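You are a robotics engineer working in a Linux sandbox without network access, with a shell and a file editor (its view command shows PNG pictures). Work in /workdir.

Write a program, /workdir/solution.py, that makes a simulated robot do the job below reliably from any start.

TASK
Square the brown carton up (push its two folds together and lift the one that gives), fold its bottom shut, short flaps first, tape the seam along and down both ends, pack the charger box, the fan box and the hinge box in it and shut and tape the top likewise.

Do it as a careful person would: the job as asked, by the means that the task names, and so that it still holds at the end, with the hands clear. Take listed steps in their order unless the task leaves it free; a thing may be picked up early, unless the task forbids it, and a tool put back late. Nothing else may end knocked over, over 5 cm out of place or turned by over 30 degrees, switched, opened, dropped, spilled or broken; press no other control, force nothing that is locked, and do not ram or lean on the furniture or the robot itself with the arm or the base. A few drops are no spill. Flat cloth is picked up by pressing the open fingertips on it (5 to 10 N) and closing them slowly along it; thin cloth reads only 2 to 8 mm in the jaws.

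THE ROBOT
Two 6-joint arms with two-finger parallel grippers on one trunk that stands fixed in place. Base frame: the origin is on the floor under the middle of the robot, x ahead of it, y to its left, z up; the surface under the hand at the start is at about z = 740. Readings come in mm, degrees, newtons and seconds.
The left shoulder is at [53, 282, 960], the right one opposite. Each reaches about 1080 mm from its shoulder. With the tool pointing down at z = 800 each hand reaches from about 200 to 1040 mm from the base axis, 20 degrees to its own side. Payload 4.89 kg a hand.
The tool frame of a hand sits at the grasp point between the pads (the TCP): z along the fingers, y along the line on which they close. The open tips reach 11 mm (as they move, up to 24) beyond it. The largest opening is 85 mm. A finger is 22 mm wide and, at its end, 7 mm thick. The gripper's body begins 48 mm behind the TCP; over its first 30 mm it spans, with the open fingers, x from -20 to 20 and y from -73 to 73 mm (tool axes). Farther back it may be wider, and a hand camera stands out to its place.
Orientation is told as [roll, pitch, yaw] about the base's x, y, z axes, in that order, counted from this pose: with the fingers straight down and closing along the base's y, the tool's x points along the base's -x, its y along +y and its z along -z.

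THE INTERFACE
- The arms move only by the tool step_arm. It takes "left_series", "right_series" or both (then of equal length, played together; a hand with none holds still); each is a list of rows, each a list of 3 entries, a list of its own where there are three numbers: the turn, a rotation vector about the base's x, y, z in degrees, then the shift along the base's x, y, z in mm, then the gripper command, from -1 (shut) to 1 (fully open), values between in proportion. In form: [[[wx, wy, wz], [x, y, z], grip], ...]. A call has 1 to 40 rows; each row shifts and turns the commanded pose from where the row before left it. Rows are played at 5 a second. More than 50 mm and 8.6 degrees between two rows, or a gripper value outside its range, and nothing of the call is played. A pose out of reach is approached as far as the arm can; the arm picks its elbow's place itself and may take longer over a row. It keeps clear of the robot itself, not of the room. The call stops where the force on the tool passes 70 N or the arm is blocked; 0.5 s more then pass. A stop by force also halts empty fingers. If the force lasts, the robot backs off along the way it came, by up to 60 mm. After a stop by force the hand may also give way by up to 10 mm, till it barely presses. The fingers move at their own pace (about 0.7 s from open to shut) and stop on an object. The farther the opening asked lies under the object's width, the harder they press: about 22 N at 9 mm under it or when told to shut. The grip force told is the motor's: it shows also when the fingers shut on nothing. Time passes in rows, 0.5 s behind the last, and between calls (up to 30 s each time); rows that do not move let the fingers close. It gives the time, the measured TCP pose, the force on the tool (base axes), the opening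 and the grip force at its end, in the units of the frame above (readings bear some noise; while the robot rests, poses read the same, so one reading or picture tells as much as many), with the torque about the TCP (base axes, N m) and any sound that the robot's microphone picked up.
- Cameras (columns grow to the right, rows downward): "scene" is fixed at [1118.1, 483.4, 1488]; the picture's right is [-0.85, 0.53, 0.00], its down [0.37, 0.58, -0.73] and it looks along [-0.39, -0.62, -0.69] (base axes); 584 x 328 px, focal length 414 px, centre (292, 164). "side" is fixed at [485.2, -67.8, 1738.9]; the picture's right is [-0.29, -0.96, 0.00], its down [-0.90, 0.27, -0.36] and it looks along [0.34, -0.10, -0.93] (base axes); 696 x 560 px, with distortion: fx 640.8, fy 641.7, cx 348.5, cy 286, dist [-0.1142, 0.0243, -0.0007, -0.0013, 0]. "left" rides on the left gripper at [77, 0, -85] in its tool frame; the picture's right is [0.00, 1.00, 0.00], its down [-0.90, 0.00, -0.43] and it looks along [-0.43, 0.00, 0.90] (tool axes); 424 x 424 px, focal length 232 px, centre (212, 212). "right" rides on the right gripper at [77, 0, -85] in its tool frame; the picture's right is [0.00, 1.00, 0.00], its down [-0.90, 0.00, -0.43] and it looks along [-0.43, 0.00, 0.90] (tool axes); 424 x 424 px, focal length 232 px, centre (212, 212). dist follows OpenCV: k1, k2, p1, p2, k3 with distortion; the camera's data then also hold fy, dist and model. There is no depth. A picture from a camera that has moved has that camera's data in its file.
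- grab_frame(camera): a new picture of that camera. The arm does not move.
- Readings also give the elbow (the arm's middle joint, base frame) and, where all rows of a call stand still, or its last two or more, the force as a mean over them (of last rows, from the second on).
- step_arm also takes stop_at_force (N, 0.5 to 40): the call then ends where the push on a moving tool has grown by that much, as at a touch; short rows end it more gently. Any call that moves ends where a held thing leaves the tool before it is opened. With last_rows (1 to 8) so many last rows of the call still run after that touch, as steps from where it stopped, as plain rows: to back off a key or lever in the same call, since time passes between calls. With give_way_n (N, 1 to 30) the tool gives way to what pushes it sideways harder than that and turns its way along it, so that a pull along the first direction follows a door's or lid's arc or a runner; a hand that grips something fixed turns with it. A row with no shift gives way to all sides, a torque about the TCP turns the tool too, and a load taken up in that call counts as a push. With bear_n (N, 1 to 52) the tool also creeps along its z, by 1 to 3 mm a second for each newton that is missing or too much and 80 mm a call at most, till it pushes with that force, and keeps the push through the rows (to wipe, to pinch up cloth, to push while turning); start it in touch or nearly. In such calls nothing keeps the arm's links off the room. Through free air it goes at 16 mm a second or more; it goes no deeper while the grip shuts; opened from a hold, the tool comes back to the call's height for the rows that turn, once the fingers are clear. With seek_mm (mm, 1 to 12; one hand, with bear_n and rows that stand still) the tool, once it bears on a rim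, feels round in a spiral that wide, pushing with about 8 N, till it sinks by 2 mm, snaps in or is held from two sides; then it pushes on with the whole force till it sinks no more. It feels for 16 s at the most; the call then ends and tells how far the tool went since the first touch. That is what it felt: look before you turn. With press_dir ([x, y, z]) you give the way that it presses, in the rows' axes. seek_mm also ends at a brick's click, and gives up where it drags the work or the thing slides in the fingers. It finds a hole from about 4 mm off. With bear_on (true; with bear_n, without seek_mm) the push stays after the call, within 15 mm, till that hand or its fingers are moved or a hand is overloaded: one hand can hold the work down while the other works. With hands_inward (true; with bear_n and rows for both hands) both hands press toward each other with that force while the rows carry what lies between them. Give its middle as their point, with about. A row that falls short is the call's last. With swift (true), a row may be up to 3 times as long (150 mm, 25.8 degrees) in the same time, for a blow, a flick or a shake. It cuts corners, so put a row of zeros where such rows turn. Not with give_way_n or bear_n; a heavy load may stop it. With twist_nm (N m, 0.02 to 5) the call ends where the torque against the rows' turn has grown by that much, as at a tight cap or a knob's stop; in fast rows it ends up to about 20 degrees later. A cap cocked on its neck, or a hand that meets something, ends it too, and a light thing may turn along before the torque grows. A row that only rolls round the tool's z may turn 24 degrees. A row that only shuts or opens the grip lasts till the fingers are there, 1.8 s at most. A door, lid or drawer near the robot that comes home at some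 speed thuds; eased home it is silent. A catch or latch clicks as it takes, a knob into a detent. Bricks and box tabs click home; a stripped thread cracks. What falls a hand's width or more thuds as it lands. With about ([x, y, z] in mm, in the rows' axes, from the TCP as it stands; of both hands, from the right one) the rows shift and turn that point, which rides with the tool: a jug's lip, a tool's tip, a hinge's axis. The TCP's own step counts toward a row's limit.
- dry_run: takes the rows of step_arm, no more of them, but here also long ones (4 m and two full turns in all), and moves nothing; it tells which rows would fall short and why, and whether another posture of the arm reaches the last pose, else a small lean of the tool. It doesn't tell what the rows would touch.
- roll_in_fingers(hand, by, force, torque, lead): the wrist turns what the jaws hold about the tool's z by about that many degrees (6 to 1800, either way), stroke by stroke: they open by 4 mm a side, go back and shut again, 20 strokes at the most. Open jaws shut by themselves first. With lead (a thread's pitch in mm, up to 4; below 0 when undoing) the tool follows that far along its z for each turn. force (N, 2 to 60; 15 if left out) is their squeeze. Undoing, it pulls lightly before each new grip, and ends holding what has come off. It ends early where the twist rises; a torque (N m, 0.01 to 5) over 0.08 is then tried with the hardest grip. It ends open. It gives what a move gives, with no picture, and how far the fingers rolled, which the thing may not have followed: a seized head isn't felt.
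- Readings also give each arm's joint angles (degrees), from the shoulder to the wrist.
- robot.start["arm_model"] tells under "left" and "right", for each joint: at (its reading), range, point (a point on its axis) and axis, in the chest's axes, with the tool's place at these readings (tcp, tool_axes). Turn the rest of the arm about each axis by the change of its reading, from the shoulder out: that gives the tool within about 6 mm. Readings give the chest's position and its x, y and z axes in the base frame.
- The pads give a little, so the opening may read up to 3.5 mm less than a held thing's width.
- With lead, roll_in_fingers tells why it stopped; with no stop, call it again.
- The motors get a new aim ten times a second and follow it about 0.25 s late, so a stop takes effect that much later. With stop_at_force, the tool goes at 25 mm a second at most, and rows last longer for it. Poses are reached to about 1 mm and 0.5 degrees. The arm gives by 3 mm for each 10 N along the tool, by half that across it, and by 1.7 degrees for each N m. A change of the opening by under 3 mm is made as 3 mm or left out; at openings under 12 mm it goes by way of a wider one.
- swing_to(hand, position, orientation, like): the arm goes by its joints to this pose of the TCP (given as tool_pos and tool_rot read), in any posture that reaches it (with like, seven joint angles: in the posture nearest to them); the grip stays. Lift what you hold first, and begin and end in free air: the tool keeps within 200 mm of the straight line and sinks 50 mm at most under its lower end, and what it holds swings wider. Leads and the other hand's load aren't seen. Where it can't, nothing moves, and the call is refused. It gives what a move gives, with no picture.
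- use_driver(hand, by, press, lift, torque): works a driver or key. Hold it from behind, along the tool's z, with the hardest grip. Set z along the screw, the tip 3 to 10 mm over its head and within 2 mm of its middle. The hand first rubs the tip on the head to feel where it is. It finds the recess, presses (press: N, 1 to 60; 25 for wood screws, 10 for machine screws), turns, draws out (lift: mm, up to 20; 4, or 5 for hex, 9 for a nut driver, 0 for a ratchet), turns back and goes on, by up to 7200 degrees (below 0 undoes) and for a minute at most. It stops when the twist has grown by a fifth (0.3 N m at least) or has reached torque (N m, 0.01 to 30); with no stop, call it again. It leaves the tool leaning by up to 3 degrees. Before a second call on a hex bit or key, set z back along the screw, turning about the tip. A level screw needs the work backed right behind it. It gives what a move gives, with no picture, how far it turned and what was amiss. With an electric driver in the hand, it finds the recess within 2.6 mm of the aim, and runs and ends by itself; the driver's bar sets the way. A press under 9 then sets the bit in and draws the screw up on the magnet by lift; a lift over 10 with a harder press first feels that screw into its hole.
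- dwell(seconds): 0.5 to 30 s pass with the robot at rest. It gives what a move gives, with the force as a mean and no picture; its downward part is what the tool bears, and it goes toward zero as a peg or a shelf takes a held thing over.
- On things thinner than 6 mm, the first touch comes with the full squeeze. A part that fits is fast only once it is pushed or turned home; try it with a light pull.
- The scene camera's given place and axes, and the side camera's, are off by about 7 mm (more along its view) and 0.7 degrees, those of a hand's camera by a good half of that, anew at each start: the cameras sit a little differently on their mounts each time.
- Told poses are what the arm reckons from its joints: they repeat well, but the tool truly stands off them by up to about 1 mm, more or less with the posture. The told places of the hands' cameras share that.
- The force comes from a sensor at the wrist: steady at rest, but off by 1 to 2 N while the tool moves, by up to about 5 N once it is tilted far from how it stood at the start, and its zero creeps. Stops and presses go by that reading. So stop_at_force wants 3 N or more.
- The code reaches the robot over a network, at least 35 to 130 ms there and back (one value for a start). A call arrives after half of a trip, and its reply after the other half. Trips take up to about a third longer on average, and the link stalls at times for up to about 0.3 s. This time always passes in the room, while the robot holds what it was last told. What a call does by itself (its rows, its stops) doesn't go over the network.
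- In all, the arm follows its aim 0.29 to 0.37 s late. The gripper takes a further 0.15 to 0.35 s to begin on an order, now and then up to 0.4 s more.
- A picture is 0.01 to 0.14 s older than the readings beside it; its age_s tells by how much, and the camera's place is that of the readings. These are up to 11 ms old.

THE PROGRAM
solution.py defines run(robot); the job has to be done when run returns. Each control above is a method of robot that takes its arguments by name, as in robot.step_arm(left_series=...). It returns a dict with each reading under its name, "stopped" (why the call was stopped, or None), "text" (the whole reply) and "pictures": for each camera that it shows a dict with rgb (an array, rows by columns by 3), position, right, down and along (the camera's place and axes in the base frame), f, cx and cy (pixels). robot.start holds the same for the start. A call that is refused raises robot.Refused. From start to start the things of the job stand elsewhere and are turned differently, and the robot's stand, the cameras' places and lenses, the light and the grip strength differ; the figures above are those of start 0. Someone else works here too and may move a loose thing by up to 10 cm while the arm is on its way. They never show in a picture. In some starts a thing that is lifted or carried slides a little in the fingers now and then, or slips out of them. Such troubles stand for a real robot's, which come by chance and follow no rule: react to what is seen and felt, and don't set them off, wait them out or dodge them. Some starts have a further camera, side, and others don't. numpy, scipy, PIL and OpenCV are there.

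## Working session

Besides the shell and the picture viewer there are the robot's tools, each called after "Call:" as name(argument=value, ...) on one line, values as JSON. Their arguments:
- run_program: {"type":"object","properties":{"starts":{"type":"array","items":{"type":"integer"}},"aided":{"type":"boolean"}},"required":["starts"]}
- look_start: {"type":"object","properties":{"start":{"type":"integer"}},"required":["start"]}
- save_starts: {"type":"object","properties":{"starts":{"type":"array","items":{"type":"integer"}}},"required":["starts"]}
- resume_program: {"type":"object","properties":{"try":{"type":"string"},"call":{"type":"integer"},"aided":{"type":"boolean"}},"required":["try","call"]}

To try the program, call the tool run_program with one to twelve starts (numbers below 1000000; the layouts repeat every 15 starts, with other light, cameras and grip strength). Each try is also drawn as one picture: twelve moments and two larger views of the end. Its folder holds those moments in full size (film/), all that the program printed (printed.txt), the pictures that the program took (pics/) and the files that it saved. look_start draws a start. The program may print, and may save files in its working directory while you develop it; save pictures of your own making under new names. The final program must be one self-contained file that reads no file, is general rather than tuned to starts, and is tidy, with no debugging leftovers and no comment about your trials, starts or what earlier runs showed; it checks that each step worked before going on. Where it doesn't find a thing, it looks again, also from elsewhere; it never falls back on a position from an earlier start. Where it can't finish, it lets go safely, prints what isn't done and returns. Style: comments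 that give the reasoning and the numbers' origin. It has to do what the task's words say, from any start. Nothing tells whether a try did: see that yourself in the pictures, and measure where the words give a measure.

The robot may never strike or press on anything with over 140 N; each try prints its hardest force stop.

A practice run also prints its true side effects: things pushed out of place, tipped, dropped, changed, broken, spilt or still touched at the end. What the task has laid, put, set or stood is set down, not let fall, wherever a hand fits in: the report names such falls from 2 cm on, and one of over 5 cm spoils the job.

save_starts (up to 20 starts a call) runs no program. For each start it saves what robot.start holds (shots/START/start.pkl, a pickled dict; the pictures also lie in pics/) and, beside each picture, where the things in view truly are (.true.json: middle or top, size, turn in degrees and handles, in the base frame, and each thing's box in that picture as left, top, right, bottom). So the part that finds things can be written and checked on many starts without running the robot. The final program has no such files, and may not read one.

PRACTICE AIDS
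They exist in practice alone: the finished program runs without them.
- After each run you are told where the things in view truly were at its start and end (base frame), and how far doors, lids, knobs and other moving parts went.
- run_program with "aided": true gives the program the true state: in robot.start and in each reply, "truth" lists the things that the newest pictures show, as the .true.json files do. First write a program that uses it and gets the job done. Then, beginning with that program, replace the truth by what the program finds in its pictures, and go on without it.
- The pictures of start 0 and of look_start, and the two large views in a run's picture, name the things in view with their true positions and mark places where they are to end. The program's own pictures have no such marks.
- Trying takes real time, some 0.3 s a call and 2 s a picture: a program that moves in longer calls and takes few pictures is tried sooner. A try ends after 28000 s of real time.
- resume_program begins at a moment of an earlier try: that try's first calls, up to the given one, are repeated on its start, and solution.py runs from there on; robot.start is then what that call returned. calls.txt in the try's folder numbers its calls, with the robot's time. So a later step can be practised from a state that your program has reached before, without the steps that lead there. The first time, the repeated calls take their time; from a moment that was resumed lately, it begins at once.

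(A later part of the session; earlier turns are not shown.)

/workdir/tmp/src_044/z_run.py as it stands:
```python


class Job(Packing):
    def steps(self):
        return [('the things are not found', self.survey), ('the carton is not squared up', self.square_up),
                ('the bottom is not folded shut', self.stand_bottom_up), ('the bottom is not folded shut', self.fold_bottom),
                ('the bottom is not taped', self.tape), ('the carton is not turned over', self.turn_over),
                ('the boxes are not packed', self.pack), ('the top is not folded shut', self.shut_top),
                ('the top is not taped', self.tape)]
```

```bash
cd /workdir && cat src/h_square.py src/j_fold.py
```

```text
MOST_SKEW = 16.0                    # from here the clasp and the short flaps bring the walls square


class Squaring(Bench):
    """From the flat carton to a square tube that lies with the bottom's flaps toward the robot."""

    def turning_spot(self):
        """Where the carton is tipped: both arms reach all through the quarter turn at x 725 to 760 and yaw -80."""
        points = self.obstacles()
        spots = [Pose.level(np.clip(self.edge + 105, 725, 760), y, -80) for y in range(-250, -331, -10)]
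        return max(spots, key=lambda spot: min(20, clearance(points, spot, (-HALF_LONG, -135), (HALF_LONG, 135)),
                                               clearance(points, spot, (-165, -45), (165, 45))))

    def opening_room(self, flat, points, goal):
        """The least clearance for opening the flat carton where it lies, and how far along it the tube is to go."""
        slide = float(np.clip(flat.local(goal.p)[0] - LONG / 2, 0, 130))
        return min(clearance(points, flat, (0, -ON_FLAPS), (LONG + WIDE, ON_FLAPS)) + 10,
                   clearance(points, flat, (-32, -20), (LONG + WIDE + 36, 20)),                 # the two fingers
                   clearance(points, flat, (slide - 45, -ON_FLAPS), (LONG, ON_FLAPS))), slide   # the overbent wall

    def opening_place(self):
        """The best pose for the flat carton that it can be slid to without pushing anything."""
        points, goal, flat = self.obstacles(), self.turning_spot(), self.carton

        def cost(place):
            room, slide = self.opening_room(place, points, goal)
            tube = place.at((slide + LONG / 2, 0, 0))
            return (8 * max(0, 12 - room) + 1.5 * abs(place.yaw + 80) + 0.5 * abs(tube[0] - goal.p[0] - 10)
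                    + 0.5 * abs(tube[1] - goal.p[1]) + 0.05 * np.linalg.norm(place.p - flat.p)
                    + 1000 * (not reaches('left', self.finger('left', place, -9, 0), self.finger('left', place, -9, 70))))

        def pushes(place):
            gaps = [clearance(points, pose, (0, -ON_FLAPS), (LONG + WIDE, ON_FLAPS)) for pose in self.sliding(flat, place)]
            return max(0, min(gaps[0], 4) - min(gaps))

        places = [Pose.level(x, y, yaw) for x in np.arange(self.edge + 70, 801, 10) for y in range(-260, -19, 10)
                  for yaw in range(-92, -67, 4)]
        best = min(sorted(places, key=cost)[:150], key=lambda place: cost(place) + 8 * pushes(place))
        return flat if cost(flat) < cost(best) + 15 else best

    @staticmethod
    def sliding(start, goal):
        """The flat carton's poses on its way, with its middle on a straight line."""
        middle = vec((LONG + WIDE) / 2, 0, 0)
        return [Pose.placing(middle, point, turn(Z, yaw))
                for point, yaw in zip(np.linspace(start.at(middle), goal.at(middle), 9), np.linspace(start.yaw, goal.yaw, 9))]

    @staticmethod
    def finger(hand, flat, along, height, lean=4.5):
        """Shut fingers `height` over the bench, with the edge of their tips that faces the flat carton at `along`.

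        Both point a little to the right.  So they push on the ends of the long walls, and the folds give from
        15 N on; upright they meet the corners of the short walls, which need 25 N or jam.
        """
        outward = -X if hand == 'left' else X
        axes = turn(Y, -lean) @ tool_axes(tilted(-Z, Y, 15), outward)
        height += 22 * cos_sin(lean)[1] * (hand == 'left')
        return flat @ Pose.placing(vec(-11, 0, tip_length(SHUT)), vec(along, 0, height), axes)

    def slide_flat(self, goal):
        """Drags the flat carton under two fingertips: their rubber holds it better than the bench does."""
        def fingers(height):
            return {'left': self.finger('left', self.carton, 70, height, 30), 'right': self.finger('right', self.carton, 290, height, 0)}

        arms = self.arms
        arms.gap = dict.fromkeys(HANDS, SHUT)
        arms.travel(**fingers(75))
        arms.approach(**fingers(18))
        arms.move(**fingers(18), still=6, bear_n=6, press_dir=[0, 0, -1])
        grips = {hand: self.carton.inverse() @ arms.aim[hand] for hand in HANDS}
        arms.move(**{hand: [pose @ grips[hand] for pose in self.sliding(self.carton, goal)] for hand in HANDS},
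                  step=12, swing=3, bear_n=6, press_dir=[0, 0, -1])
        arms.shift(left=60 * Z, right=60 * Z)
        self.carton = goal

    def lay_out(self):
        """Leaves the flat carton, freshly seen, where both of its folds are free and within reach."""
        for _ in range(TRIES):
            goal = self.opening_place()
            if goal is not self.carton:
                self.slide_flat(goal)
            self.rise('left')
            over = watching(self.carton.at((LONG / 2 + WIDE / 2, 0, 0)), 330, 10, self.carton.yaw + 90)
            self.find_flat(self.look('right', over, left=PARKED['left']))
            if np.linalg.norm(self.carton.p - goal.p) < 10 and abs(self.carton.yaw - goal.yaw) < 4:
                return

    def take_between(self):
        """Sets a finger on the bench beside each fold and closes in; gives the heights at which they met the bench."""
        arms, flat, floor = self.arms, self.carton, {}
        arms.gap = dict.fromkeys(HANDS, SHUT)
        start = {'left': self.finger('left', flat, -9, 0), 'right': self.finger('right', flat, LONG + WIDE + 13, 0)}
        arms.travel(**{hand: start[hand] + 70 * Z for hand in HANDS})
        arms.approach(touch=6, **{hand: start[hand] + 7 * Z for hand in HANDS})
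        for hand in HANDS:
            if not arms.move(**{hand: start[hand] - 8 * Z}, step=2, touch=4) or arms.aim[hand].p[2] > start[hand].p[2] + 4.5:
                raise Trouble('a finger did not come down on the bench beside the fold')
            floor[hand] = arms.aim[hand].p[2] - start[hand].p[2]
        arms.shift(right=1.5 * Z)
        if not arms.shift(right=-45 * flat.R[:, 0], step=3, touch=8):
            raise Trouble('the flat carton is not between the fingers')
        self.carton = flat - 9 * flat.R[:, 0]
        return floor

    def open_tube(self):
        """Pushes the folds together and lifts the right one as it gives; gives the pose of the left fold.

        The right fold swings about the crease of the long wall that lies on the bench.  Until it is well up the
        finger aims inside that arc: the two arms together push with 1.3 N for each mm of that squeeze.
        """
        def on_fold(frame, angle, squeeze=0.0):
            c, s = cos_sin(angle)
            return self.finger('right', frame, LONG + WIDE * c - squeeze, floor['right'] + WIDE * s - 3.5, np.interp(angle, (15, 40), (4.5, 0)))

        def stop(frame, lean):
            return self.finger('left', frame, 0, floor['left'], lean)

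        slide = self.opening_room(self.carton, self.obstacles(), self.turning_spot())[1]
        floor = self.take_between()
        arms, flat, along, squeeze = self.arms, self.carton, self.carton.R[:, 0], 23 + 4 * self.attempt
        self.stance, self.carton = TUBE, flat + (LONG / 2 + 60) * along
        arms.move(left=[stop(flat, 4.5)] * 3, right=[on_fold(flat, angle, squeeze) for angle in (2.7, 6, 12)], step=3)
        arms.move(right=[on_fold(flat, 25, 11), on_fold(flat, 40, 4)], step=8, still=2)
        if arms.force('right') @ along > 21:            # opened, it pushes back with 10 N here; as a plate, with 30
            arms.move(right=[on_fold(flat, 25), on_fold(flat, 10), on_fold(flat, 2, -8)], step=10)
            raise Trouble('the folds do not give')
        course = [(flat + share * slide * along, angle, lean) for angle, lean, share in ((55, 7, 0.3), (70, 12, 0.7), (80, 18, 1))]
        arms.move(left=[stop(frame, lean) for frame, _, lean in course], right=[on_fold(frame, angle) for frame, angle, _ in course], step=10, swing=4)
        flat = course[-1][0]
        arms.move(right=[on_fold(flat, angle) for angle in (65, 50, 35, 25)] + [on_fold(flat, 15, -2)], step=20)
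        arms.move(left=[arms.aim['left'] + (20 * Z - 8 * along), arms.aim['left'] + (150 * Z - 18 * along)],
                  right=[arms.aim['right'], arms.aim['right'] + (30 * Z + 25 * along)])
        return flat

    def overbend(self, flat):
        """A crease keeps 0.6 of its deepest bend, so the walls go over to their stop at 135 degrees to stay square.

        Meanwhile the left hand, in the mouth of the tube, pins the lowest flap to the bench.
        """
        arms, across = self.arms, flat.R[:, 1]
        arms.gap, self.carton = {'left': 40, 'right': SHUT}, flat + LONG / 2 * flat.R[:, 0]
        axes = tool_axes(tilted(-Z, Y, 45), -Y)
        pin = flat @ Pose.placing(vec(11, 0, tip_length(40)), vec(130, -112, BOARD), axes)
        arms.travel(left=pin + (150 * Z - 70 * across))
        arms.move(left=pin + (20 * Z - 40 * across))
        arms.approach(left=pin + 7 * Z)
        if not arms.move(left=pin - 8 * Z, step=2, touch=6) or arms.aim['left'].p[2] > pin.p[2] + 5:
            raise Trouble('the tube has not opened')
        arms.shift(left=-4 * Z)

        def on_wall(angle):
            c, s = cos_sin(angle)
            radius, face = np.interp(angle, (75, 110), (146, 130)), BOARD * (angle > 75)
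            return self.finger('right', flat, LONG + radius * c + face * s, radius * s - face * c + 2.5, 0)

        arms.move(right=[on_wall(angle) for angle in range(15, 126, 10)], step=20)
        arms.move(right=[on_wall(angle) for angle in (130, 135, 140)], step=2, touch=4)
        arms.note(self.robot.dwell(seconds=10))
        arms.move(right=[on_wall(angle) for angle in range(125, 64, -10)], step=20)
        arms.move(left=[arms.aim['left'] + 10 * Z, arms.aim['left'] + (40 * Z - 70 * across)],
                  right=[arms.aim['right'] + 25 * flat.R[:, 0], arms.aim['right'] + (60 * Z + 40 * flat.R[:, 0])])

    def square_up(self):
        skew = 90 if self.stance is None else self.see_carton(TUBE, skew=50)
        if skew > 70:
            if self.attempt:
                self.stance = None
                self.find_flat()
            self.lay_out()
            self.overbend(self.open_tube())
        elif skew > MOST_SKEW:
            flat = self.carton - (LONG + WIDE * cos_sin(skew)[1]) / 2 * self.carton.R[:, 0]
            self.arms.travel(right=self.finger('right', flat, LONG + WIDE + 15, 200, 0))
            self.arms.approach(right=self.finger('right', flat, LONG + WIDE + 15, 45, 0))
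            self.overbend(flat)
        if abs(self.see_carton(TUBE)) > MOST_SKEW:
            raise Trouble('the tube is not square')


class Folding(Turning):
    """Shuts the upper end of the standing carton.  A flap takes about 4 N, and springs half way back."""

    def come_beside(self, poses):
        """Brings hands from above to these poses, beside upright flaps."""
        arms = self.arms
        arms.shift(**{hand: Z * max(0, pose.p[2] + 50 - arms.aim[hand].p[2]) for hand, pose in poses.items()})
        arms.travel(**{hand: pose + 50 * Z for hand, pose in poses.items()})
        arms.approach(**poses)

    def tuck_short_flaps(self):
        """In the empty tube they can be bent right in, and then stay level by themselves."""
        arms, middle = self.arms, self.middle()

        def tuck(angles, **options):
            return arms.move(**{hand: [tucking(hand, middle, angle) for angle in angles] for hand in HANDS}, **options)

        arms.gap = dict.fromkeys(HANDS, SHUT)
        self.come_beside({hand: tucking(hand, middle, -18) for hand in HANDS})
        tuck(range(0, 141, 10), step=10)
        tuck((150, 160 + 5 * self.attempt), step=4, touch=6)
        arms.note(self.robot.dwell(seconds=5))
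        tuck(range(140, 59, -20), step=20)

    def hold_short_flaps(self):
        """Folds both at once, so that the pushes cancel; the right hand's two fingers end on one flap each."""
        arms, middle = self.arms, self.middle()
        arms.gap = {'left': SHUT, 'right': OPEN}
        self.come_beside({hand: short_flap(hand, middle, -15, 62) for hand in HANDS})
        # The left flap leads, and its finger slides toward the crease to make room.
        course = ((0, 63, 0), (22, 63, 20), (45, 63, 40), (70, 50, 50), (90, 35, 60), (92, 35, 78), (92, 35, 97))
        arms.move(left=[short_flap('left', middle, angle, radius) for angle, radius, _ in course],
                  right=[short_flap('right', middle, angle, 65) for _, _, angle in course], step=8)

    def bend_long_flaps(self, hands, angles, **options):
        return self.arms.move(**{hand: [long_flap(hand, self.middle(), angle, 58) for angle in angles] for hand in hands}, **options)

    def fold_long_flaps(self, *hands):
        self.arms.shift(**{hand: -100 * self.arms.aim[hand].R[:, 2] for hand in hands})
        self.arms.gap.update(dict.fromkeys(hands, SHUT))
        self.come_beside({hand: long_flap(hand, self.middle(), -22, 62) for hand in hands})
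        if self.bend_long_flaps(hands, range(-10, 51, 10), step=5, touch=14):
            raise Trouble('a long flap jams')
        self.bend_long_flaps(hands, (60, 70, 80, 92), step=8)

    def keep_pressing(self, pose):
        """The left hand bears down at this pose, and goes on doing so whatever the right one does."""
        self.arms.move(left=pose - 2 * Z, still=8, bear_n=15, press_dir=[0, 0, -1], bear_on=True)

    def release_long_flaps(self):
        """They spring half way back, which still keeps the short flaps down."""
        self.bend_long_flaps(HANDS, (75, 60, 45), step=15)
        self.stance = self.stance.with_top(True, ajar=True)
        self.arms.shift(left=50 * Z, right=Z * (HIGH - self.arms.aim['right'].p[2]))

    def hold_down(self):
        """The left hand comes down on both long flaps; its height and a picture tell that they are shut."""
        arms, hold = self.arms, holding_down(self.middle())
        arms.gap['left'] = HOLD_GAP
        arms.travel(left=hold + 75 * Z, right=PARKED['right'])
        arms.move(left=hold + 3 * Z, step=8)
        self.keep_pressing(hold)
        if abs(arms.pose('left').p[2] - hold.p[2]) > 7:
            raise Trouble('the flaps do not come down')
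        self.see_carton(self.stance.with_top(True), held=True)

    def fold(self):
        """Short flaps, long flaps; it ends with the left hand holding them."""
        if self.attempt:
            self.see_carton(self.stance.with_top(False), self.stance.with_top(True, ajar=True))
        if not self.stance.ajar:
            if self.stance.shut[0]:
                self.hold_short_flaps()
                for hand in HANDS:
                    self.fold_long_flaps(hand)
            else:                   # the empty tube stands on its flaps, which a push from one side would bend
                self.tuck_short_flaps()
                self.fold_long_flaps(*HANDS)
            self.release_long_flaps()
        self.hold_down()
```

```bash
cd /workdir && cat src/k_tape.py src/l_pack.py src/z_run.py
```

```text
STAGE = vec(650, -425, 1165)        # here the hand can swing the gun right round
GUN_LEVEL = Pose(STAGE, turn(Z, 10) @ gun_in_hand().R.T)
TAIL = 44.0                         # how far down the ends the roller goes: the tape then ends short of the other strip


def roller_push(normal):
    """The tape sticks from about 4.5 N on.  An end wall gets little more, so as not to tip the carton."""
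    return 6.5 + 3.5 * normal[2]


def give(tool, point, force):
    """How far a point in tool axes gives to a force on it: 0.25 mm for each N and 1.7 degrees for each N m, as the task says."""
    lever = tool.R @ point
    return 0.25 * force + np.cross(np.radians(1.7) * np.cross(lever / 1000, force), lever)


class Taping(Folding):
    """Works the tape gun with the right hand while the left one holds the flaps down."""

    gun_place = None                # where the gun was taken from, till it is back there
    laid = False                    # whether the strip for the seam at hand has been laid

    def see_gun_in_hand(self):
        """The gun sinks between the pads till its handle meets the palm, so its pose is taken from its hub's outline."""
        view = self.look('right')
        found, agreement = view.fit(view.likenesses('red')[0], lambda k: [(view.tool @ gun_in_hand(*k)).at(HUB)], (44, 35, 2), (2, 3, 2))
        return gun_in_hand(*found) if agreement > 0.85 and 16 < self.arms.opening('right') < 27 else None

    def take_gun(self):
        arms = self.arms
        arms.gap['right'] = 65
        self.rise('right')
        self.gun = self.close_in('tape gun', GUN, self.gun, lambda gun: backed_off(on_handle(gun, self.gun_yaw)))
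        grasp = on_handle(self.gun, self.gun_yaw)
        arms.move(right=grasp - 70 * grasp.R[:, 2], step=15)
        arms.approach(right=grasp)
        arms.grip(SHUT)
        if not arms.holding:
            raise Trouble('the fingers have missed the tape gun')
        self.gun_place, self.put_down = self.gun_place or grasp @ gun_in_hand() - GUN_MIDDLE * Z, self.put_gun_back
        arms.move(right=grasp + 60 * Z, step=10)
        arms.move(right=grasp + 200 * Z, step=30)
        arms.travel(right=GUN_LEVEL, step=30)

    def put_gun_back(self):
        arms, place = self.arms, self.gun_place
        arms.travel(right=GUN_LEVEL)
        lying = (place + GUN_MIDDLE * Z) @ (self.see_gun_in_hand() or gun_in_hand()).inverse()
        arms.travel(right=lying + 200 * Z, step=30)
        arms.move(right=lying + 30 * Z, step=30)
        arms.move(right=lying - 12 * Z, step=2, touch=4)
        arms.grip(65)
        arms.move(right=[arms.aim['right'] - 70 * lying.R[:, 2], backed_off(arms.aim['right'])], step=25)
        self.gun = self.find('tape gun', GUN, 'right', self.overviews(-560), self.look('right'))
        if np.linalg.norm(self.gun.p - place.p) > 25 or abs(wrap(self.gun.yaw - place.yaw)) > 10:
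            raise Trouble('the tape gun is not back in its place')
        self.gun_place = None

    def lay_tape(self):
        """One strip: up the right end, along the seam and down the left end.  Tells whether it was heard to unroll on both ends."""
        arms, middle = self.arms, self.middle()
        rises, idle = (17, 60, 105), []
        for rise in rises:          # what the sensor reads with the gun in free air depends on its tilt
            arms.travel(right=Pose(STAGE, rolling(middle, gun_in_hand(), Z, rise).R))
            arms.settle()
            idle.append(arms.force('right'))
        held, error, pulled = self.see_gun_in_hand(), 6 * X, []
        if held is None:
            raise Trouble('the tape gun is not well in the hand')

        def roll(*touches):
            poses = [rolling(middle, held, point + ROLLER_RADIUS * normal + error, rise) for point, normal, rise in touches]
            arms.move(right=[pose - give(pose, held.at(ROLLER), middle.R @ normal * roller_push(normal))
                             for pose, (_, normal, _) in zip(poses, touches)], step=8, swing=4, still=3)

        def press(point, normal, rise):
            """Rolls on to a point of the card, and corrects the carton's place till the roller presses as it should."""
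            for _ in range(8):
                roll((point, normal, rise))
                outward = middle.R @ normal
                free = [np.interp(rise, rises, part) for part in np.transpose(idle)]
                excess = (arms.force('right') - free) @ outward - roller_push(normal)
                if abs(excess) < roller_push(normal) / 7:
                    return
                error[:] += normal * np.clip(excess * give(arms.aim['right'], held.at(ROLLER), outward) @ outward, -4, 4)
            raise Trouble('the roller does not find the carton')

        def round_edge(side, angles, rises):
            roll(*[(vec(side * HALF_LONG, 0, RIM), tilted(side * X, Z, angle), rise) for angle, rise in zip(angles, rises)])

        def along_end(side, depths, rise):
            arms.heard = ''
            for depth in depths:
                press(vec(side * HALF_LONG, 0, RIM - depth), side * X, rise)
            pulled.append('rip' in arms.heard)

        arms.travel(right=rolling(middle, held, vec(HALF_LONG + 28, 0, RIM + 60), 105))
        arms.move(right=rolling(middle, held, vec(HALF_LONG + 26, 0, RIM - TAIL), 105), step=25)
        press(vec(HALF_LONG, 0, RIM - TAIL), X, 105)
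        along_end(1, (28, 12), 105)
        round_edge(1, (0, 30, 60, 90), (105, 105, 100, 92))
        for along in (90, 55):
            press(vec(along, 0, RIM), Z, 85)
        self.make_way()
        for along, rise in ((55, 85), (10, 85), (-40, 70), (-100, 40)):
            press(vec(along, 0, RIM), Z, rise)
        round_edge(-1, (90, 60, 30, 0), (33, 27, 21, 17))
        press(vec(-HALF_LONG, 0, RIM - 8), -X, 17)
        along_end(-1, (26, TAIL), 17)
        # Drawn off, the strip parts at the blade.
        arms.move(right=[rolling(middle, held, vec(-150, 0, RIM - TAIL), 25), rolling(middle, held, vec(-220, 0, RIM - 30), 60)], step=15, swing=6)
        clear = rolling(middle, held, vec(-200, -130, RIM + 60), 75)
        arms.move(right=[clear, Pose(STAGE, clear.R)], step=35)
        return all(pulled)

    def make_way(self):
        """A third of the seam keeps the flaps down, so the left hand can go to the far one's crease."""
        arms, middle = self.arms, self.middle()
        aside = long_flap('left', middle, 90, 18)
        arms.shift(left=35 * Z)
        arms.gap['left'] = SHUT
        arms.travel(left=aside + 35 * Z + 15 * middle.R[:, 1])
        arms.move(left=aside + 3 * Z, step=10)
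        self.keep_pressing(aside)

    def seam_is_taped(self):
        """The tape is a much stronger orange than the card: it has about 0.5 less in log blue/green."""
        self.see_carton(self.stance, self.stance.with_top(True, ajar=True))
        view = self.last_view
        seam, beside = (view.sample(view.chroma[..., 1], view.pixels(self.middle().at([(along, across, RIM) for along in range(-100, 101, 10)])))
                        for across in (0, 50))
        return np.mean(seam < np.median(beside) - 0.15) > 0.8

    def tape(self):
        if self.attempt and not self.laid:
            self.see_carton(self.stance.with_top(True), self.stance.with_top(True, ajar=True))
            self.hold_down()
        self.take_gun()
        if not self.laid:
            self.laid = self.lay_tape()
            self.arms.shift(left=40 * Z + 15 * self.middle().R[:, 1])
            self.rise('left')
            self.arms.travel(left=PARKED['left'])
        self.put_gun_back()
        laid, self.laid = self.laid, False
        if not (laid and self.seam_is_taped()):
            raise Trouble('the tape has not taken')


OVER_FLAPS = TABLE + RIM + ON_FLAPS + 48    # height of the TCP at which a held box clears the open flaps by 15 mm


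class Packing(Taping):
    """Stacks the boxes in the middle of the carton: only there does the gripper, 143 mm wide, fit in."""

    def grasp_for(self, box, size):
        """The right hand on a box, with its camera turned away from the carton; None if that is out of reach."""
        def room(grasp):
            around = grasp.at([(x, y, 0) for x, y in ((100, 18), (100, -18), (-60, 0), (20, 74), (20, -74), (-20, 74), (-20, -74))])
            return clearance(around, self.carton, (-HALF_LONG, -HALF_WIDE), (HALF_LONG, HALF_WIDE))

        grasps = [grasp for grasp in (on_box(box, size, side) for side in (1, -1))
                  if reaches('right', grasp, self.over(grasp)) and room(grasp) > 8]
        return min(grasps, key=lambda grasp: abs(joints_for('right', grasp)[5]), default=None)

    @staticmethod
    def over(pose, height=OVER_FLAPS):
        return Pose(vec(*pose.p[:2], height), pose.R)

    def crossing(self, name, goal):
        """The other boxes that this one would run into on its straight way to the goal."""
        box, half = self.boxes[name], BOX_SIZE[name][:2] / 2
        return [other for other, pose in self.boxes.items() if other != name and
                min(clearance(outline_points(pose, -BOX_SIZE[other][:2] / 2, BOX_SIZE[other][:2] / 2), Pose(point, box.R), -half, half)
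                    for point in np.linspace(box.p, goal.p, 20)[2:]) < 4]

    def drag_near(self, name, inmost=False):
        """Draws a box along the row into the right hand's reach, under a fingertip of the left one."""
        arms, box, size = self.arms, self.boxes[name], BOX_SIZE[name]
        goals = [Pose.level(x, self.row + aside, box.yaw) for aside in (-15, 5, -35) for x in np.arange(820, self.edge + 65, -10)]
        goals = [goal for goal in goals if self.grasp_for(goal, size) and self.grasp_for(goal + (20 * X + 15 * Y), size)]
        if not goals:
            raise Trouble(f'there is no place to take the {name} from')
        goal = min(goals, key=lambda goal: 1000 * len(self.crossing(name, goal)) + goal.p[0] * (1 if inmost else -1))
        for other in [] if inmost else self.crossing(name, goal):
            return self.drag_near(other, inmost=True)
        fingers = [dragging(box.at((0, 0, size[2])) - back * unit(box.p * (1, 1, 0) - (60, 420, 0))) for back in (0, 8, 16)]
        finger = next((pose for pose in fingers if reaches('left', pose, pose + 25 * Z)), fingers[-1])
        arms.gap['left'] = SHUT
        self.rise(*HANDS)
        arms.travel(left=finger + (150 * Z - 100 * finger.R[:, 2]), right=PARKED['right'])
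        arms.move(left=finger + (45 * Z - 25 * finger.R[:, 2]), step=30)
        if not arms.move(left=finger + 9 * Z, touch=8) and arms.move(left=finger - 7 * Z, step=2, touch=4):
            arms.shift(left=goal.p - box.p - Z, step=10, bear_n=5, press_dir=[0, 0, -1])
        arms.shift(left=40 * Z - 30 * finger.R[:, 2])
        self.rise('left')
        self.find_box(name)

    def opening_for(self, name, grasp):
        """As wide as the other boxes leave room for, up to 13 mm a side; None under 5 mm."""
        others = [outline_points(pose, -BOX_SIZE[other][:2] / 2, BOX_SIZE[other][:2] / 2) for other, pose in self.boxes.items() if other != name]
        for gap in BOX_SIZE[name][1] + vec(26, 18, 10):
            if all(clearance(points, grasp, (-11, -gap / 2 - 9), (11, gap / 2 + 9)) > 2 for points in others):
                return gap
        return None

    def take_box(self, name):
        """Ends with the box in the right hand, above the height of the flaps."""
        arms, size = self.arms, BOX_SIZE[name]
        for _ in range(2 * TRIES):
            expected = self.boxes[name]
            grasp = self.grasp_for(expected, size)
            if grasp is None or self.opening_for(name, grasp) is None:
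                self.drag_near(name)
                continue
            arms.gap['right'] = self.opening_for(name, grasp)
            self.rise(*HANDS)
            view = self.look('right', self.over(grasp), left=PARKED['left'] + 100 * Y)
            self.boxes[name], agreement = fit_on_bench(view, box_shape(name, size), expected)
            if agreement < SURE[BOX_COLOUR[name]]:
                self.arms.travel(right=PARKED['right'])
                self.find_box(name)
                continue
            if np.linalg.norm(self.boxes[name].p - expected.p) > 15 or abs(wrap(self.boxes[name].yaw - expected.yaw)) > 15:
                continue
            grasp = min((on_box(self.boxes[name], size, side) for side in (1, -1)), key=lambda pose: -pose.R[:, 0] @ grasp.R[:, 0])
            arms.move(right=[self.over(grasp), grasp + (size[2] + 15) * Z])
            if not arms.move(right=grasp, step=5, touch=8):
                arms.grip(size[1] - 6)
                if abs(arms.opening('right') - size[1]) < 4.5:
                    arms.holding, self.put_down = True, lambda: self.set_box_down(grasp, size)
                    arms.move(right=[grasp + 30 * Z, self.over(grasp)], step=20)
                    return
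                arms.grip(size[1] + 10)
            arms.move(right=self.over(grasp))
        raise Trouble(f'the {name} cannot be taken')

    def set_box_down(self, place, size):
        """Lets go of the held box if it touches down where it should; tells whether it did."""
        arms = self.arms
        arms.travel(right=self.over(place), step=35)
        down = not arms.move(right=place + 14 * Z, step=5, touch=9) and arms.move(right=place - 8 * Z, step=2, touch=4)
        if down:
            arms.grip(size[1] + 10)
        arms.move(right=self.over(arms.aim['right']), step=12)
        return down

    def put_in(self, name):
        """Sets the held box on the stack, in the carton as it is seen just then."""
        size = BOX_SIZE[name]
        held = on_box(Pose(np.zeros(3), np.eye(3)), size).inverse().at(cuboid(size * (-0.58, -0.58, 0), size * (0.58, 0.58, 1.1)))

        def place(side):            # 8 mm off the middle, since the camera stands 98 mm out
            return on_box(self.carton + self.carton.R @ vec(-8 * side, 0, self.filled), size, side)

        side = min((1, -1), key=lambda side: abs(joints_for('right', place(side))[5]) if reaches('right', place(side)) else 999)
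        for _ in range(TRIES):
            view = self.look('right', self.over(place(side), 1120) - 35 * side * self.carton.R[:, 0])
            carton, _, agreement = self.carton_in(view.without(view.tool.at(held)), PACKING)
            moved, self.carton = np.linalg.norm(carton.p - self.carton.p), carton
            if agreement > SURE['brown'] and moved < 20 and self.set_box_down(place(side), size):
                return
        raise Trouble(f'the {name} does not go in')

    def is_packed(self, name):
        """Whether the box is seen on top of the stack.  In the carton's shade, white is told as what is not brown."""
        self.see_carton(PACKING)
        view, shape = self.last_view, box_shape(name, BOX_SIZE[name])
        likenesses = [-view.likenesses('brown')[0]] if shape.colour == 'white' else None
        box, agreement = fit_on_bench(view, shape, self.carton + self.filled * Z, likenesses)
        return agreement > 0.55 and np.all(np.abs(self.carton.local(box.p)[:2]) < (65, 50))

    def pack(self, name):
        if not (self.attempt and self.is_packed(name)):
            self.find_box(name)
            self.take_box(name)
            self.put_in(name)
            if not self.is_packed(name):
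                raise Trouble(f'the {name} is not to be seen in the carton')
        self.filled += BOX_SIZE[name][2]
        del self.boxes[name]

    def bring_back_to_work(self):
        if self.attempt:
            self.see_carton(PACKING)
        self.bring_to_work(8)


class Job(Packing):
    def steps(self):
        """The steps in their order.  Each can be begun again, with a fresh look, wherever it has failed."""
        return [('finding the things', self.survey), ('squaring the carton up', self.square_up),
                ('standing it bottom up', self.stand_bottom_up), ('folding the bottom', self.fold),
                ('taping the bottom', self.tape), ('turning the carton over', self.turn_over),
                *((f'packing the {name}', functools.partial(self.pack, name)) for name in BOX_SIZE),
                ('moving the packed carton', self.bring_back_to_work), ('folding the top', self.fold), ('taping the top', self.tape)]

    def let_go(self):
        """Takes both hands off the work, back along their fingers and up, and puts down what is held."""
        arms = self.arms
        back = {hand: -100 * arms.aim[hand].R[:, 2] for hand in HANDS if arms.aim[hand].p[2] < HIGH - 5}
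        if arms.holding:
            back['right'] = Z * max(0, HIGH + 120 - arms.aim['right'].p[2])
        for move in (lambda: back and arms.shift(**back, step=25), lambda: self.rise(*HANDS), lambda: arms.travel(left=PARKED['left']),
                     lambda: arms.holding and self.put_down(), lambda: self.rise('right')):
            with contextlib.suppress(Trouble, self.robot.Refused):
                move()

    def do(self, name, step):
        for self.attempt in range(TRIES + 1):
            try:
                step()
                return True
            except (Trouble, self.robot.Refused) as trouble:
                print(f'Trouble in {name}: {trouble}.')
                self.let_go()
        return False


def run(robot):
    job = Job(robot)
    steps = job.steps()
    while steps and job.do(*steps[0]):
        del steps[0]
    print('Not done: ' + ', '.join(name for name, _ in steps) + '.' if steps else 'The carton is packed, shut and taped.')
```

```bash
cd /workdir && cat dev/hook.py dev/build.py dev/sub.py; cat tmp/x.py
```

```text
# ======== development harness (not part of the final program)
import pickle, base64, json, os, traceback, builtins
np.set_printoptions(precision=1, suppress=True, linewidth=200)
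LOG=open('log.txt','w')
def print(*a,**k):
    builtins.print(*a,file=LOG); LOG.flush()
def say(*a): print(*a); builtins.print(*a)
LOOSE=('charger box','fan box','hinge box','red tape gun')
class Tap:
    def __init__(s, robot, n0): s.r=robot; s.all={}; s.n=n0; s.truth={}; s.t=robot.start.get('t',0); s.start=robot.start; s.Refused=robot.Refused; s.last={}; s.take(robot.start)
    def take(s,o):
        s.truth={t['name']:t for t in o.get('truth') or []}; s.all.update(s.truth)
        for n in LOOSE:
            t=s.truth.get(n)
            if t:
                v=vec(*t['centre'],t['yaw'],t.get('tilt',0))
                if n in s.last and np.abs(v-s.last[n]).max()>5: print(f'   #{s.n} MOVED {n} {s.last[n]} > {v}')
                s.last[n]=v
    def __getattr__(s, name):
        f=getattr(s.r,name)
        def call(**k):
            s.n+=1; o=f(**k); s.t=o.get('t',s.t)
            if name=='grab_frame': s.take(o); s.pic=o['pictures'][k['camera']]
            for l in o.get('text','').split('\n'):
                if l and not l.startswith(('t:','left_','right_','chest','stops so','left joints','right joints','stopped','truth','taken')) and len(l)<250 and (TRACE or set(l.replace(',',' ').split())-{'heard:','rip'}): print(f'   #{s.n} >>',l)
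            if o.get('stopped') and 'as was asked' not in o['stopped']: print(f'   #{s.n} STOP',o['stopped'][:110])
            if name=='step_arm':
                who=[f.name for f in traceback.extract_stack()[::-1][1:8] if f.name not in('move','travel','shift','approach','clasp_move','g','look')][0]
                builtins.print(f"#{s.n} t{s.t:.0f} {who}",*[f"{h[0]}{vec(*o[h+'_tool_pos'])} F{vec(*o[h+'_ft_force'])} g{o[h+'_finger_gap']:.0f}" for h in HANDS if h+'_series' in k],'T' if o['stopped'] else '',*re.findall('heard: (.*)',o['text']),file=TR); TR.flush()
            return o
        return call
TR=open('trace.txt','w')
def P(p): return 'None' if p is None else f'({p.p[0]:.0f},{p.p[1]:.0f},{p.yaw:.1f})'
def peek(job,tag='',cams=('scene',)):
    r=job.robot; T={}
    for c in cams:
        try: r.grab_frame(camera=c); T.update(r.truth)
        except r.Refused: pass
    print(f'  <{tag}> #{r.n} t{r.t:.0f}',carton_state(T))
    return T
def carton_state(T):
    s=''; t=T.get('brown carton')
    if t: s+=f"c{t['centre']} yaw{t['yaw']} tilt{t['tilt']} "
    for n,t in sorted(T.items()):
        if n.startswith('brown carton ') and 'now' in t: s+=''.join(w[0] if w!='back' else 'k' for w in n.split()[2:])+f"={t['now']:.0f} "
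    return s
def spy(name,show):
    f=globals()[name]
    def g(*a,**k):
        out=f(*a,**k); s=show(a,out)
        if s: print(f'   #{ROBOT.n} {name}',s)
        return out
    globals()[name]=g
def truth_middle():
    T=ROBOT.truth; f,k=T.get('brown carton'),T.get('brown carton back wall')
    return f"true {(vec(*f['centre'])+vec(*k['centre']))/2} yaw {f['yaw']} k{k.get('now')}" if f and k else f"true front {f['centre']} {f['yaw']}" if f else ''
spy('search_bench',lambda a,o:f'{a[1].colour} {P(o[0])} q{o[1]:.2f}')
spy('fit_on_bench',lambda a,o:traceback.extract_stack()[-3].name!='<genexpr>' and f'{a[1].colour} {P(o[0])} q{o[1]:.2f}')
spy('fit_carton',lambda a,o:f'{"SL"[not a[1][0]]}{a[1][1][0]:d}{a[1][1][1]:d}{"a"*a[1][2]} {P(o[0])} skew{o[1]:.1f} q{o[2]:.2f} {truth_middle()}')
_fit=View.fit
def _f(v,*a):
    o=_fit(v,*a)
    if traceback.extract_stack()[-2].name.endswith('in_hand'): print(f'   #{ROBOT.n} in hand',o[0],round(o[1],2))
    return o
View.fit=_f
def save(job,name):
    d={k:v for k,v in job.__dict__.items() if k not in('robot','arms','last_view') and not callable(v)}
    def plain(v):
        if isinstance(v,Pose): return ('Pose',v.p,v.R)
        if isinstance(v,Stance): return ('Stance',*v)
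        return {k:plain(x) for k,x in v.items()} if isinstance(v,dict) else v
    pickle.dump(plain(dict(job=d,gap=job.arms.gap,aim=job.arms.aim,holding=job.arms.holding,n=job.robot.n)),open(f'state_{name}.pkl','wb'))
    print(f'== {name} #{job.robot.n} t{job.robot.t:.0f} carton {P(job.carton)}')
def restore(job,d):
    def rich(v):
        if isinstance(v,tuple) and isinstance(v[0],str): return globals()[v[0]](*v[1:])
        return {k:rich(x) for k,x in v.items()} if isinstance(v,dict) else v
    d=rich(d); job.__dict__.update(d['job']); job.arms.gap=d['gap']; job.arms.aim=d['aim']; job.robot.n=d['n']; job.arms.holding=d.get('holding',False)
def run(robot):
    global ROBOT
    ROBOT=Tap(robot,0); job=Job(ROBOT); steps=job.steps(); first=0
    if STATE: restore(job,pickle.loads(base64.b64decode(STATE))); first=FIRST
    def loud(name,step):
        def g():
            try: step()
            except (Trouble,robot.Refused) as e:
                say(f'!! {name}: {str(e)[:70]} #{ROBOT.n}','<'.join(f.name for f in traceback.extract_tb(e.__traceback__)[::-1][:3])); peek(job,'trouble',('scene','side')); raise
        return g
    if 'experiment' in globals(): return experiment(job)
    for i,(what,step) in list(enumerate(steps))[first:LAST]:
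        if not job.do(what,loud(what,step)): return say('FAILED',what)
        save(job,str(i+1))
    say('DONE')
def watch(*names,cams=('scene',),before=False):
    for n in names:
        def mk(f,n=n):
            def g(job,*a,**k):
                if before: peek(job,'pre '+n,cams)
                o=f(job,*a,**k); peek(job,n,cams); return o
            return g
        setattr(Job,n,mk(getattr(Job,n)))
def guntruth(job,tag):
    T=peek(job,tag,('scene','side','left','right')); t=T.get('red tape gun'); a=job.arms.pose('right')
    if t:
        hd=a.local(vec(*t['handles'][0])); u=a.local(vec(*t['centre']))-hd; psi=np.degrees(np.arctan2(u[0],u[2])); L=tilted(Z,X,psi)
        print('  gun true',vec(psi,-hd@L,-hd@np.cross(L,-Y)),'y',round(hd[1],1),u,job.arms.opening('right'))
#!/usr/bin/env python3
"""build.py [--state runs/X/state_N.pkl] [--last N] [--trace] [--final] [extra.py]"""
import sys,glob,base64,re,pickle,py_compile
a=sys.argv[1:]; opt=lambda k,d=None:a[a.index(k)+1] if k in a else d
s=''.join(open(f).read() for f in sorted(glob.glob('/workdir/src/*.py')))
if '--final' not in a:
    s+=open('/workdir/dev/hook.py').read(); st=opt('--state')
    s+=f"STATE={base64.b64encode(open(st,'rb').read()) if st else None!r}\nFIRST={int(opt('--first',(re.findall(r'state_([0-9]+)',st) or [0])[0])) if st else 0}\nLAST={opt('--last',99)}\nTRACE={'--trace' in a}\n"
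    if st: print('resume at call',pickle.load(open(st,'rb'))['n'])
    for f in a:
        if f.endswith('.py'): s+=open(f).read()
open('/workdir/solution.py','w').write(s); py_compile.compile('/workdir/solution.py',doraise=True); print('built',s.count('\n'),'lines')
def sub(f,a,b):
    f='/workdir/'+f; s=open(f).read(); assert s.count(a)==1,(f,s.count(a),a); open(f,'w').write(s.replace(a,b))
def between(f,a,b,new):
    """replace from the start of a up to (not including) b; b=None: to the end"""
    f='/workdir/'+f; s=open(f).read(); assert s.count(a)==1,(f,s.count(a),a); i=s.index(a); j=len(s) if b is None else s.index(b,i); open(f,'w').write(s[:i]+new+s[j:])
watch('open_tube','tuck_short_flaps','hold_short_flaps','release_long_flaps',cams=('scene',))
```

```bash
cd /workdir && for s in 1 2 4 6 8 10 12 14; do echo "--- $s"; awk '/^== 5/{print; exit} {print}' runs/048_start$s/log.txt | grep -E "^==|MOVED|STOP|!!|in hand|<|>>" | cut -c1-190; done
```

```text
--- 1
== 1 #5 t4 carton (712,-200,-61.0)
  <open_tube> #26 t60 c[732.0, -301.0, 742.0] yaw-80.0 tilt0 kbf=0 ktf=-1 kw=152 fbf=0 ftf=0 lbf=0 ltf=0 lw=28 rtf=0 
== 2 #40 t104 carton (733,-295,-79.5)
== 3 #66 t171 carton (718,-264,-38.2)
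  <tuck_short_flaps> #74 t196 c[668.0, -324.0, 866.0] yaw-38.0 tilt90 kbf=0 ktf=0 kw=90 fbf=0 ftf=-0 lbf=94 ltf=0 lw=90 rbf=96 rtf=0 rw=90 
  <release_long_flaps> #83 t215 c[676.0, -316.0, 866.0] yaw-37.0 tilt90 kbf=44 ktf=-0 kw=91 fbf=43 ftf=1 lbf=94 ltf=0 lw=89 rbf=96 rtf=0 rw=89 
== 4 #89 t226 carton (722,-250,-37.4)
   #106 MOVED red tape gun [ 803. -685.  769.    8.    0.] > [ 655. -422. 1106.  142.   90.]
   #106 in hand [48.4 33.7  8.3] 0.97
   #121 STOP stopped in row 1 (left hand): the held thing left the tool; the commanded pose is now the measured one
   #143 >> heard: snap
   #150 MOVED red tape gun [ 655. -422. 1106.  142.   90.] > [ 705. -398. 1160.   10.    1.]
   #150 in hand [49.  33.8  8.4] 0.98
   #157 MOVED red tape gun [ 705. -398. 1160.   10.    1.] > [ 808. -707.  769.  -13.    0.]
== 5 #161 t390 carton (728,-254,-36.4)
--- 2
== 1 #5 t4 carton (798,-61,-90.1)
  <open_tube> #26 t59 c[732.0, -242.0, 742.0] yaw-79.0 tilt0 kbf=0 ktf=0 kw=152 fbf=0 ftf=0 lbf=0 ltf=0 lw=28 rbf=-0 
== 2 #40 t102 carton (735,-237,-79.7)
== 3 #66 t171 carton (723,-235,-42.1)
  <tuck_short_flaps> #74 t196 c[671.0, -293.0, 866.0] yaw-42.0 tilt90 kbf=0 ktf=0 kw=91 fbf=0 ftf=0 lbf=96 ltf=0 lw=89 rbf=93 rtf=-0 rw=89 
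  <release_long_flaps> #83 t215 c[677.0, -288.0, 866.0] yaw-41.0 tilt90 kbf=43 ktf=0 kw=92 fbf=42 ftf=1 lbf=96 ltf=0 lw=88 rbf=93 rtf=-0 rw=88 
== 4 #89 t227 carton (729,-229,-41.6)
   #106 MOVED red tape gun [ 809. -573.  769.    5.    0.] > [ 655. -421. 1104.  120.   95.]
   #106 in hand [43.4 32.4  4.4] 0.99
   #122 STOP stopped in row 1 (left hand): the held thing left the tool; the commanded pose is now the measured one
   #142 >> heard: snap
   #149 MOVED red tape gun [ 655. -421. 1104.  120.   95.] > [ 710. -396. 1158.   10.    4.]
   #149 in hand [42.9 29.7  1.9] 0.99
   #156 MOVED red tape gun [ 710. -396. 1158.   10.    4.] > [ 809. -571.  769.    5.    0.]
== 5 #160 t393 carton (733,-232,-40.9)
--- 4
== 1 #5 t5 carton (847,-61,-89.8)
   #26 MOVED charger box [725. -16. 758.  10.   0.] > [719.  59. 758.  14.   0.]
  <open_tube> #26 t58 c[765.0, -240.0, 742.0] yaw-79.0 tilt0 kbf=0 ktf=0 kw=153 fbf=0 ftf=0 lbf=0 ltf=0 lw=27 rtf=-0 
== 2 #40 t101 carton (766,-237,-79.0)
== 3 #66 t167 carton (769,-236,-42.2)
  <tuck_short_flaps> #74 t191 c[722.0, -296.0, 866.0] yaw-42.0 tilt90 kbf=0 ktf=1 kw=91 fbf=0 ftf=0 lbf=100 ltf=0 lw=89 rbf=90 rtf=-0 rw=89 
  <release_long_flaps> #83 t210 c[725.0, -294.0, 866.0] yaw-40.0 tilt90 kbf=44 ktf=0 kw=92 fbf=43 ftf=1 lbf=100 ltf=0 lw=88 rbf=90 rtf=-0 rw=88 
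== 4 #89 t222 carton (777,-235,-40.5)
   #106 MOVED red tape gun [ 859. -573.  769.    5.    0.] > [ 654. -423. 1105.  129.   93.]
   #106 in hand [44.4 36.9  0.6] 0.99
   #120 STOP stopped in row 1 (left hand): the held thing left the tool; the commanded pose is now the measured one
   #140 >> heard: snap
   #147 MOVED red tape gun [ 654. -423. 1105.  129.   93.] > [ 704. -399. 1161.   10.    2.]
   #147 in hand [44.2 37.2 -0.6] 0.99
   #154 MOVED red tape gun [ 704. -399. 1161.   10.    2.] > [ 861. -573.  769.    6.    0.]
== 5 #158 t378 carton (779,-239,-40.3)
--- 6
== 1 #5 t4 carton (871,-131,-116.7)
  <open_tube> #26 t59 kbf=0 ktf=-0 kw=153 fbf=0 ftf=0 lbf=0 ltf=0 lw=27 rbf=-0 
== 2 #40 t100 carton (739,-246,-88.2)
== 3 #66 t165 carton (719,-234,-42.5)
  <tuck_short_flaps> #74 t189 c[669.0, -293.0, 866.0] yaw-42.0 tilt90 kbf=0 ktf=0 kw=91 fbf=0 ftf=0 lbf=98 ltf=0 lw=89 rbf=92 rtf=-0 rw=89 
  <release_long_flaps> #83 t207 c[673.0, -290.0, 866.0] yaw-41.0 tilt90 kbf=44 ktf=0 kw=91 fbf=43 ftf=1 lbf=98 ltf=0 lw=89 rbf=92 rtf=-0 rw=89 
== 4 #89 t219 carton (726,-229,-41.7)
   #106 MOVED red tape gun [ 789. -579.  769.    7.    0.] > [ 651. -425. 1105.  139.   90.]
   #106 in hand [47.5 34.9  3.5] 0.99
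   #120 STOP stopped in row 1 (left hand): the held thing left the tool; the commanded pose is now the measured one
   #142 >> heard: snap
   #149 MOVED red tape gun [ 651. -425. 1105.  139.   90.] > [ 704. -399. 1163.   10.    1.]
   #149 in hand [48.  35.1  2.8] 0.99
   #156 MOVED red tape gun [ 704. -399. 1163.   10.    1.] > [ 791. -580.  769.    7.    0.]
== 5 #160 t377 carton (730,-235,-41.0)
--- 8
== 1 #5 t4 carton (808,-74,-88.5)
  <open_tube> #26 t56 c[761.0, -241.0, 742.0] yaw-79.0 tilt0 kbf=0 ktf=0 kw=153 fbf=0 ftf=0 lbf=0 ltf=0 lw=27 rbf=-0 
== 2 #40 t97 carton (765,-238,-80.7)
== 3 #66 t162 carton (768,-233,-42.0)
  <tuck_short_flaps> #74 t185 c[718.0, -294.0, 866.0] yaw-42.0 tilt90 kbf=0 ktf=0 kw=91 fbf=0 ftf=0 lbf=98 ltf=0 lw=89 rbf=91 rtf=-0 rw=89 
  <release_long_flaps> #83 t204 c[724.0, -289.0, 866.0] yaw-40.0 tilt90 kbf=44 ktf=1 kw=92 fbf=42 ftf=1 lbf=98 ltf=0 lw=88 rbf=91 rtf=-0 rw=88 
== 4 #89 t215 carton (775,-227,-41.3)
   #106 MOVED red tape gun [ 866. -613.  769.   25.    0.] > [ 653. -423. 1106.  139.   90.]
   #106 in hand [49.5 33.9 10. ] 0.84
!! taping the bottom: the tape gun is not well in the hand #106 lay_tape<tape<g
  <trouble> #108 t255 c[724.0, -288.0, 866.0] yaw-40.0 tilt90 kbf=90 ktf=1 kw=92 fbf=90 ftf=0 lbf=98 ltf=0 lw=88 rbf=91 rw=88 
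   #109 STOP stopped in row 5 (left hand): the held thing left the tool; the commanded pose is now the measured one
   #115 MOVED red tape gun [ 653. -423. 1106.  139.   90.] > [ 703. -398. 1160.   10.    0.]
   #115 in hand [48.8 34.2  8.7] 0.9
   #122 MOVED red tape gun [ 703. -398. 1160.   10.    0.] > [ 875. -630.  769.    4.    0.]
   #149 MOVED red tape gun [ 875. -630.  769.    4.    0.] > [ 652. -424. 1104.  138.   90.]
   #149 in hand [48.7 32.9  6.3] 0.87
   #164 STOP stopped in row 1 (left hand): the held thing left the tool; the commanded pose is now the measured one
   #187 >> heard: snap
   #194 MOVED red tape gun [ 652. -424. 1104.  138.   90.] > [ 705. -398. 1164.   10.    1.]
   #194 in hand [50.  32.5  7. ] 0.89
   #201 MOVED red tape gun [ 705. -398. 1164.   10.    1.] > [ 872. -630.  769.    4.    0.]
== 5 #205 t473 carton (761,-219,-39.6)
--- 10
== 1 #5 t4 carton (763,-129,-75.3)
  <open_tube> #26 t58 c[761.0, -262.0, 742.0] yaw-83.0 tilt0 kbf=0 ktf=0 kw=152 fbf=0 ftf=0 lbf=0 ltf=0 lw=28 rtf=-0 
== 2 #40 t101 carton (760,-257,-82.5)
== 3 #66 t167 carton (762,-233,-42.2)
  <tuck_short_flaps> #74 t191 c[713.0, -292.0, 866.0] yaw-42.0 tilt90 kbf=0 ktf=0 kw=90 fbf=0 ftf=0 lbf=97 ltf=0 lw=90 rbf=92 rtf=-0 rw=90 
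  <release_long_flaps> #83 t210 c[714.0, -291.0, 866.0] yaw-41.0 tilt90 kbf=43 ktf=-0 kw=91 fbf=42 ftf=1 lbf=97 ltf=0 lw=89 rbf=92 rtf=-0 rw=89 
== 4 #89 t222 carton (764,-231,-41.2)
   #106 MOVED red tape gun [ 939. -647.  769.   -9.    0.] > [ 655. -424. 1105.  128.   93.]
   #106 in hand [45.5 35.   4.1] 0.98
   #119 STOP stopped in row 1 (left hand): the held thing left the tool; the commanded pose is now the measured one
   #141 >> heard: snap
   #148 MOVED red tape gun [ 655. -424. 1105.  128.   93.] > [ 703. -398. 1159.   10.    4.]
   #148 in hand [44.1 34.9  2.7] 0.99
   #155 MOVED red tape gun [ 703. -398. 1159.   10.    4.] > [ 939. -647.  769.   -8.    0.]
== 5 #159 t382 carton (767,-235,-40.6)
--- 12
== 1 #5 t4 carton (812,-59,-87.3)
  <open_tube> #26 t59 c[733.0, -240.0, 742.0] yaw-80.0 tilt0 kbf=0 ktf=0 kw=153 fbf=0 ftf=0 lbf=0 ltf=0 lw=27 rtf=0 
== 2 #40 t103 carton (734,-235,-79.7)
== 3 #66 t171 carton (718,-234,-42.7)
  <tuck_short_flaps> #74 t195 c[671.0, -294.0, 866.0] yaw-43.0 tilt90 kbf=0 ktf=0 kw=91 fbf=0 ftf=0 lbf=100 ltf=0 lw=89 rbf=89 rtf=0 rw=89 
  <release_long_flaps> #83 t215 c[674.0, -292.0, 866.0] yaw-41.0 tilt90 kbf=44 ktf=0 kw=92 fbf=42 ftf=1 lbf=100 ltf=0 lw=88 rbf=89 rtf=0 rw=88 
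== 4 #89 t226 carton (726,-231,-41.8)
   #106 MOVED red tape gun [ 833. -561.  769.    3.    0.] > [ 656. -421. 1103.  121.   95.]
   #106 in hand [43.1 32.   4. ] 0.99
   #119 STOP stopped in row 1 (left hand): the held thing left the tool; the commanded pose is now the measured one
   #141 >> heard: snap
   #148 MOVED red tape gun [ 656. -421. 1103.  121.   95.] > [ 706. -397. 1159.   10.    4.]
   #148 in hand [43.2 32.4  2.6] 0.99
   #155 MOVED red tape gun [ 706. -397. 1159.   10.    4.] > [ 832. -560.  769.    3.    0.]
== 5 #159 t387 carton (731,-235,-41.1)
--- 14
== 1 #5 t4 carton (798,-162,-98.9)
  <open_tube> #26 t56 c[735.0, -280.0, 742.0] yaw-80.0 tilt0 kbf=0 ktf=0 kw=153 fbf=0 ftf=0 lbf=0 ltf=0 lw=27 
== 2 #40 t98 carton (738,-275,-80.4)
== 3 #66 t166 carton (721,-255,-37.9)
  <tuck_short_flaps> #74 t190 c[678.0, -317.0, 866.0] yaw-38.0 tilt90 kbf=0 ktf=1 kw=91 fbf=0 ftf=0 lbf=98 ltf=-0 lw=89 rbf=91 rtf=-0 rw=89 
  <release_long_flaps> #83 t208 c[682.0, -312.0, 866.0] yaw-37.0 tilt90 kbf=44 ktf=0 kw=91 fbf=42 ftf=1 lbf=98 ltf=0 lw=89 rbf=91 rtf=-0 rw=89 
== 4 #89 t218 carton (730,-250,-37.7)
   #106 MOVED red tape gun [ 805. -620.  769.    0.    0.] > [ 659. -416. 1105.  115.   97.]
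   #106 in hand [39.8 34.3  4.6] 0.99
   #122 STOP stopped in row 1 (left hand): the held thing left the tool; the commanded pose is now the measured one
   #143 >> heard: snap
   #150 MOVED red tape gun [ 659. -416. 1105.  115.   97.] > [ 705. -399. 1153.   10.    8.]
   #150 in hand [39.5 34.4  3.5] 0.99
   #157 MOVED red tape gun [ 705. -399. 1153.   10.    8.] > [ 806. -622.  769.    0.    0.]
== 5 #161 t380 carton (733,-253,-37.0)
```

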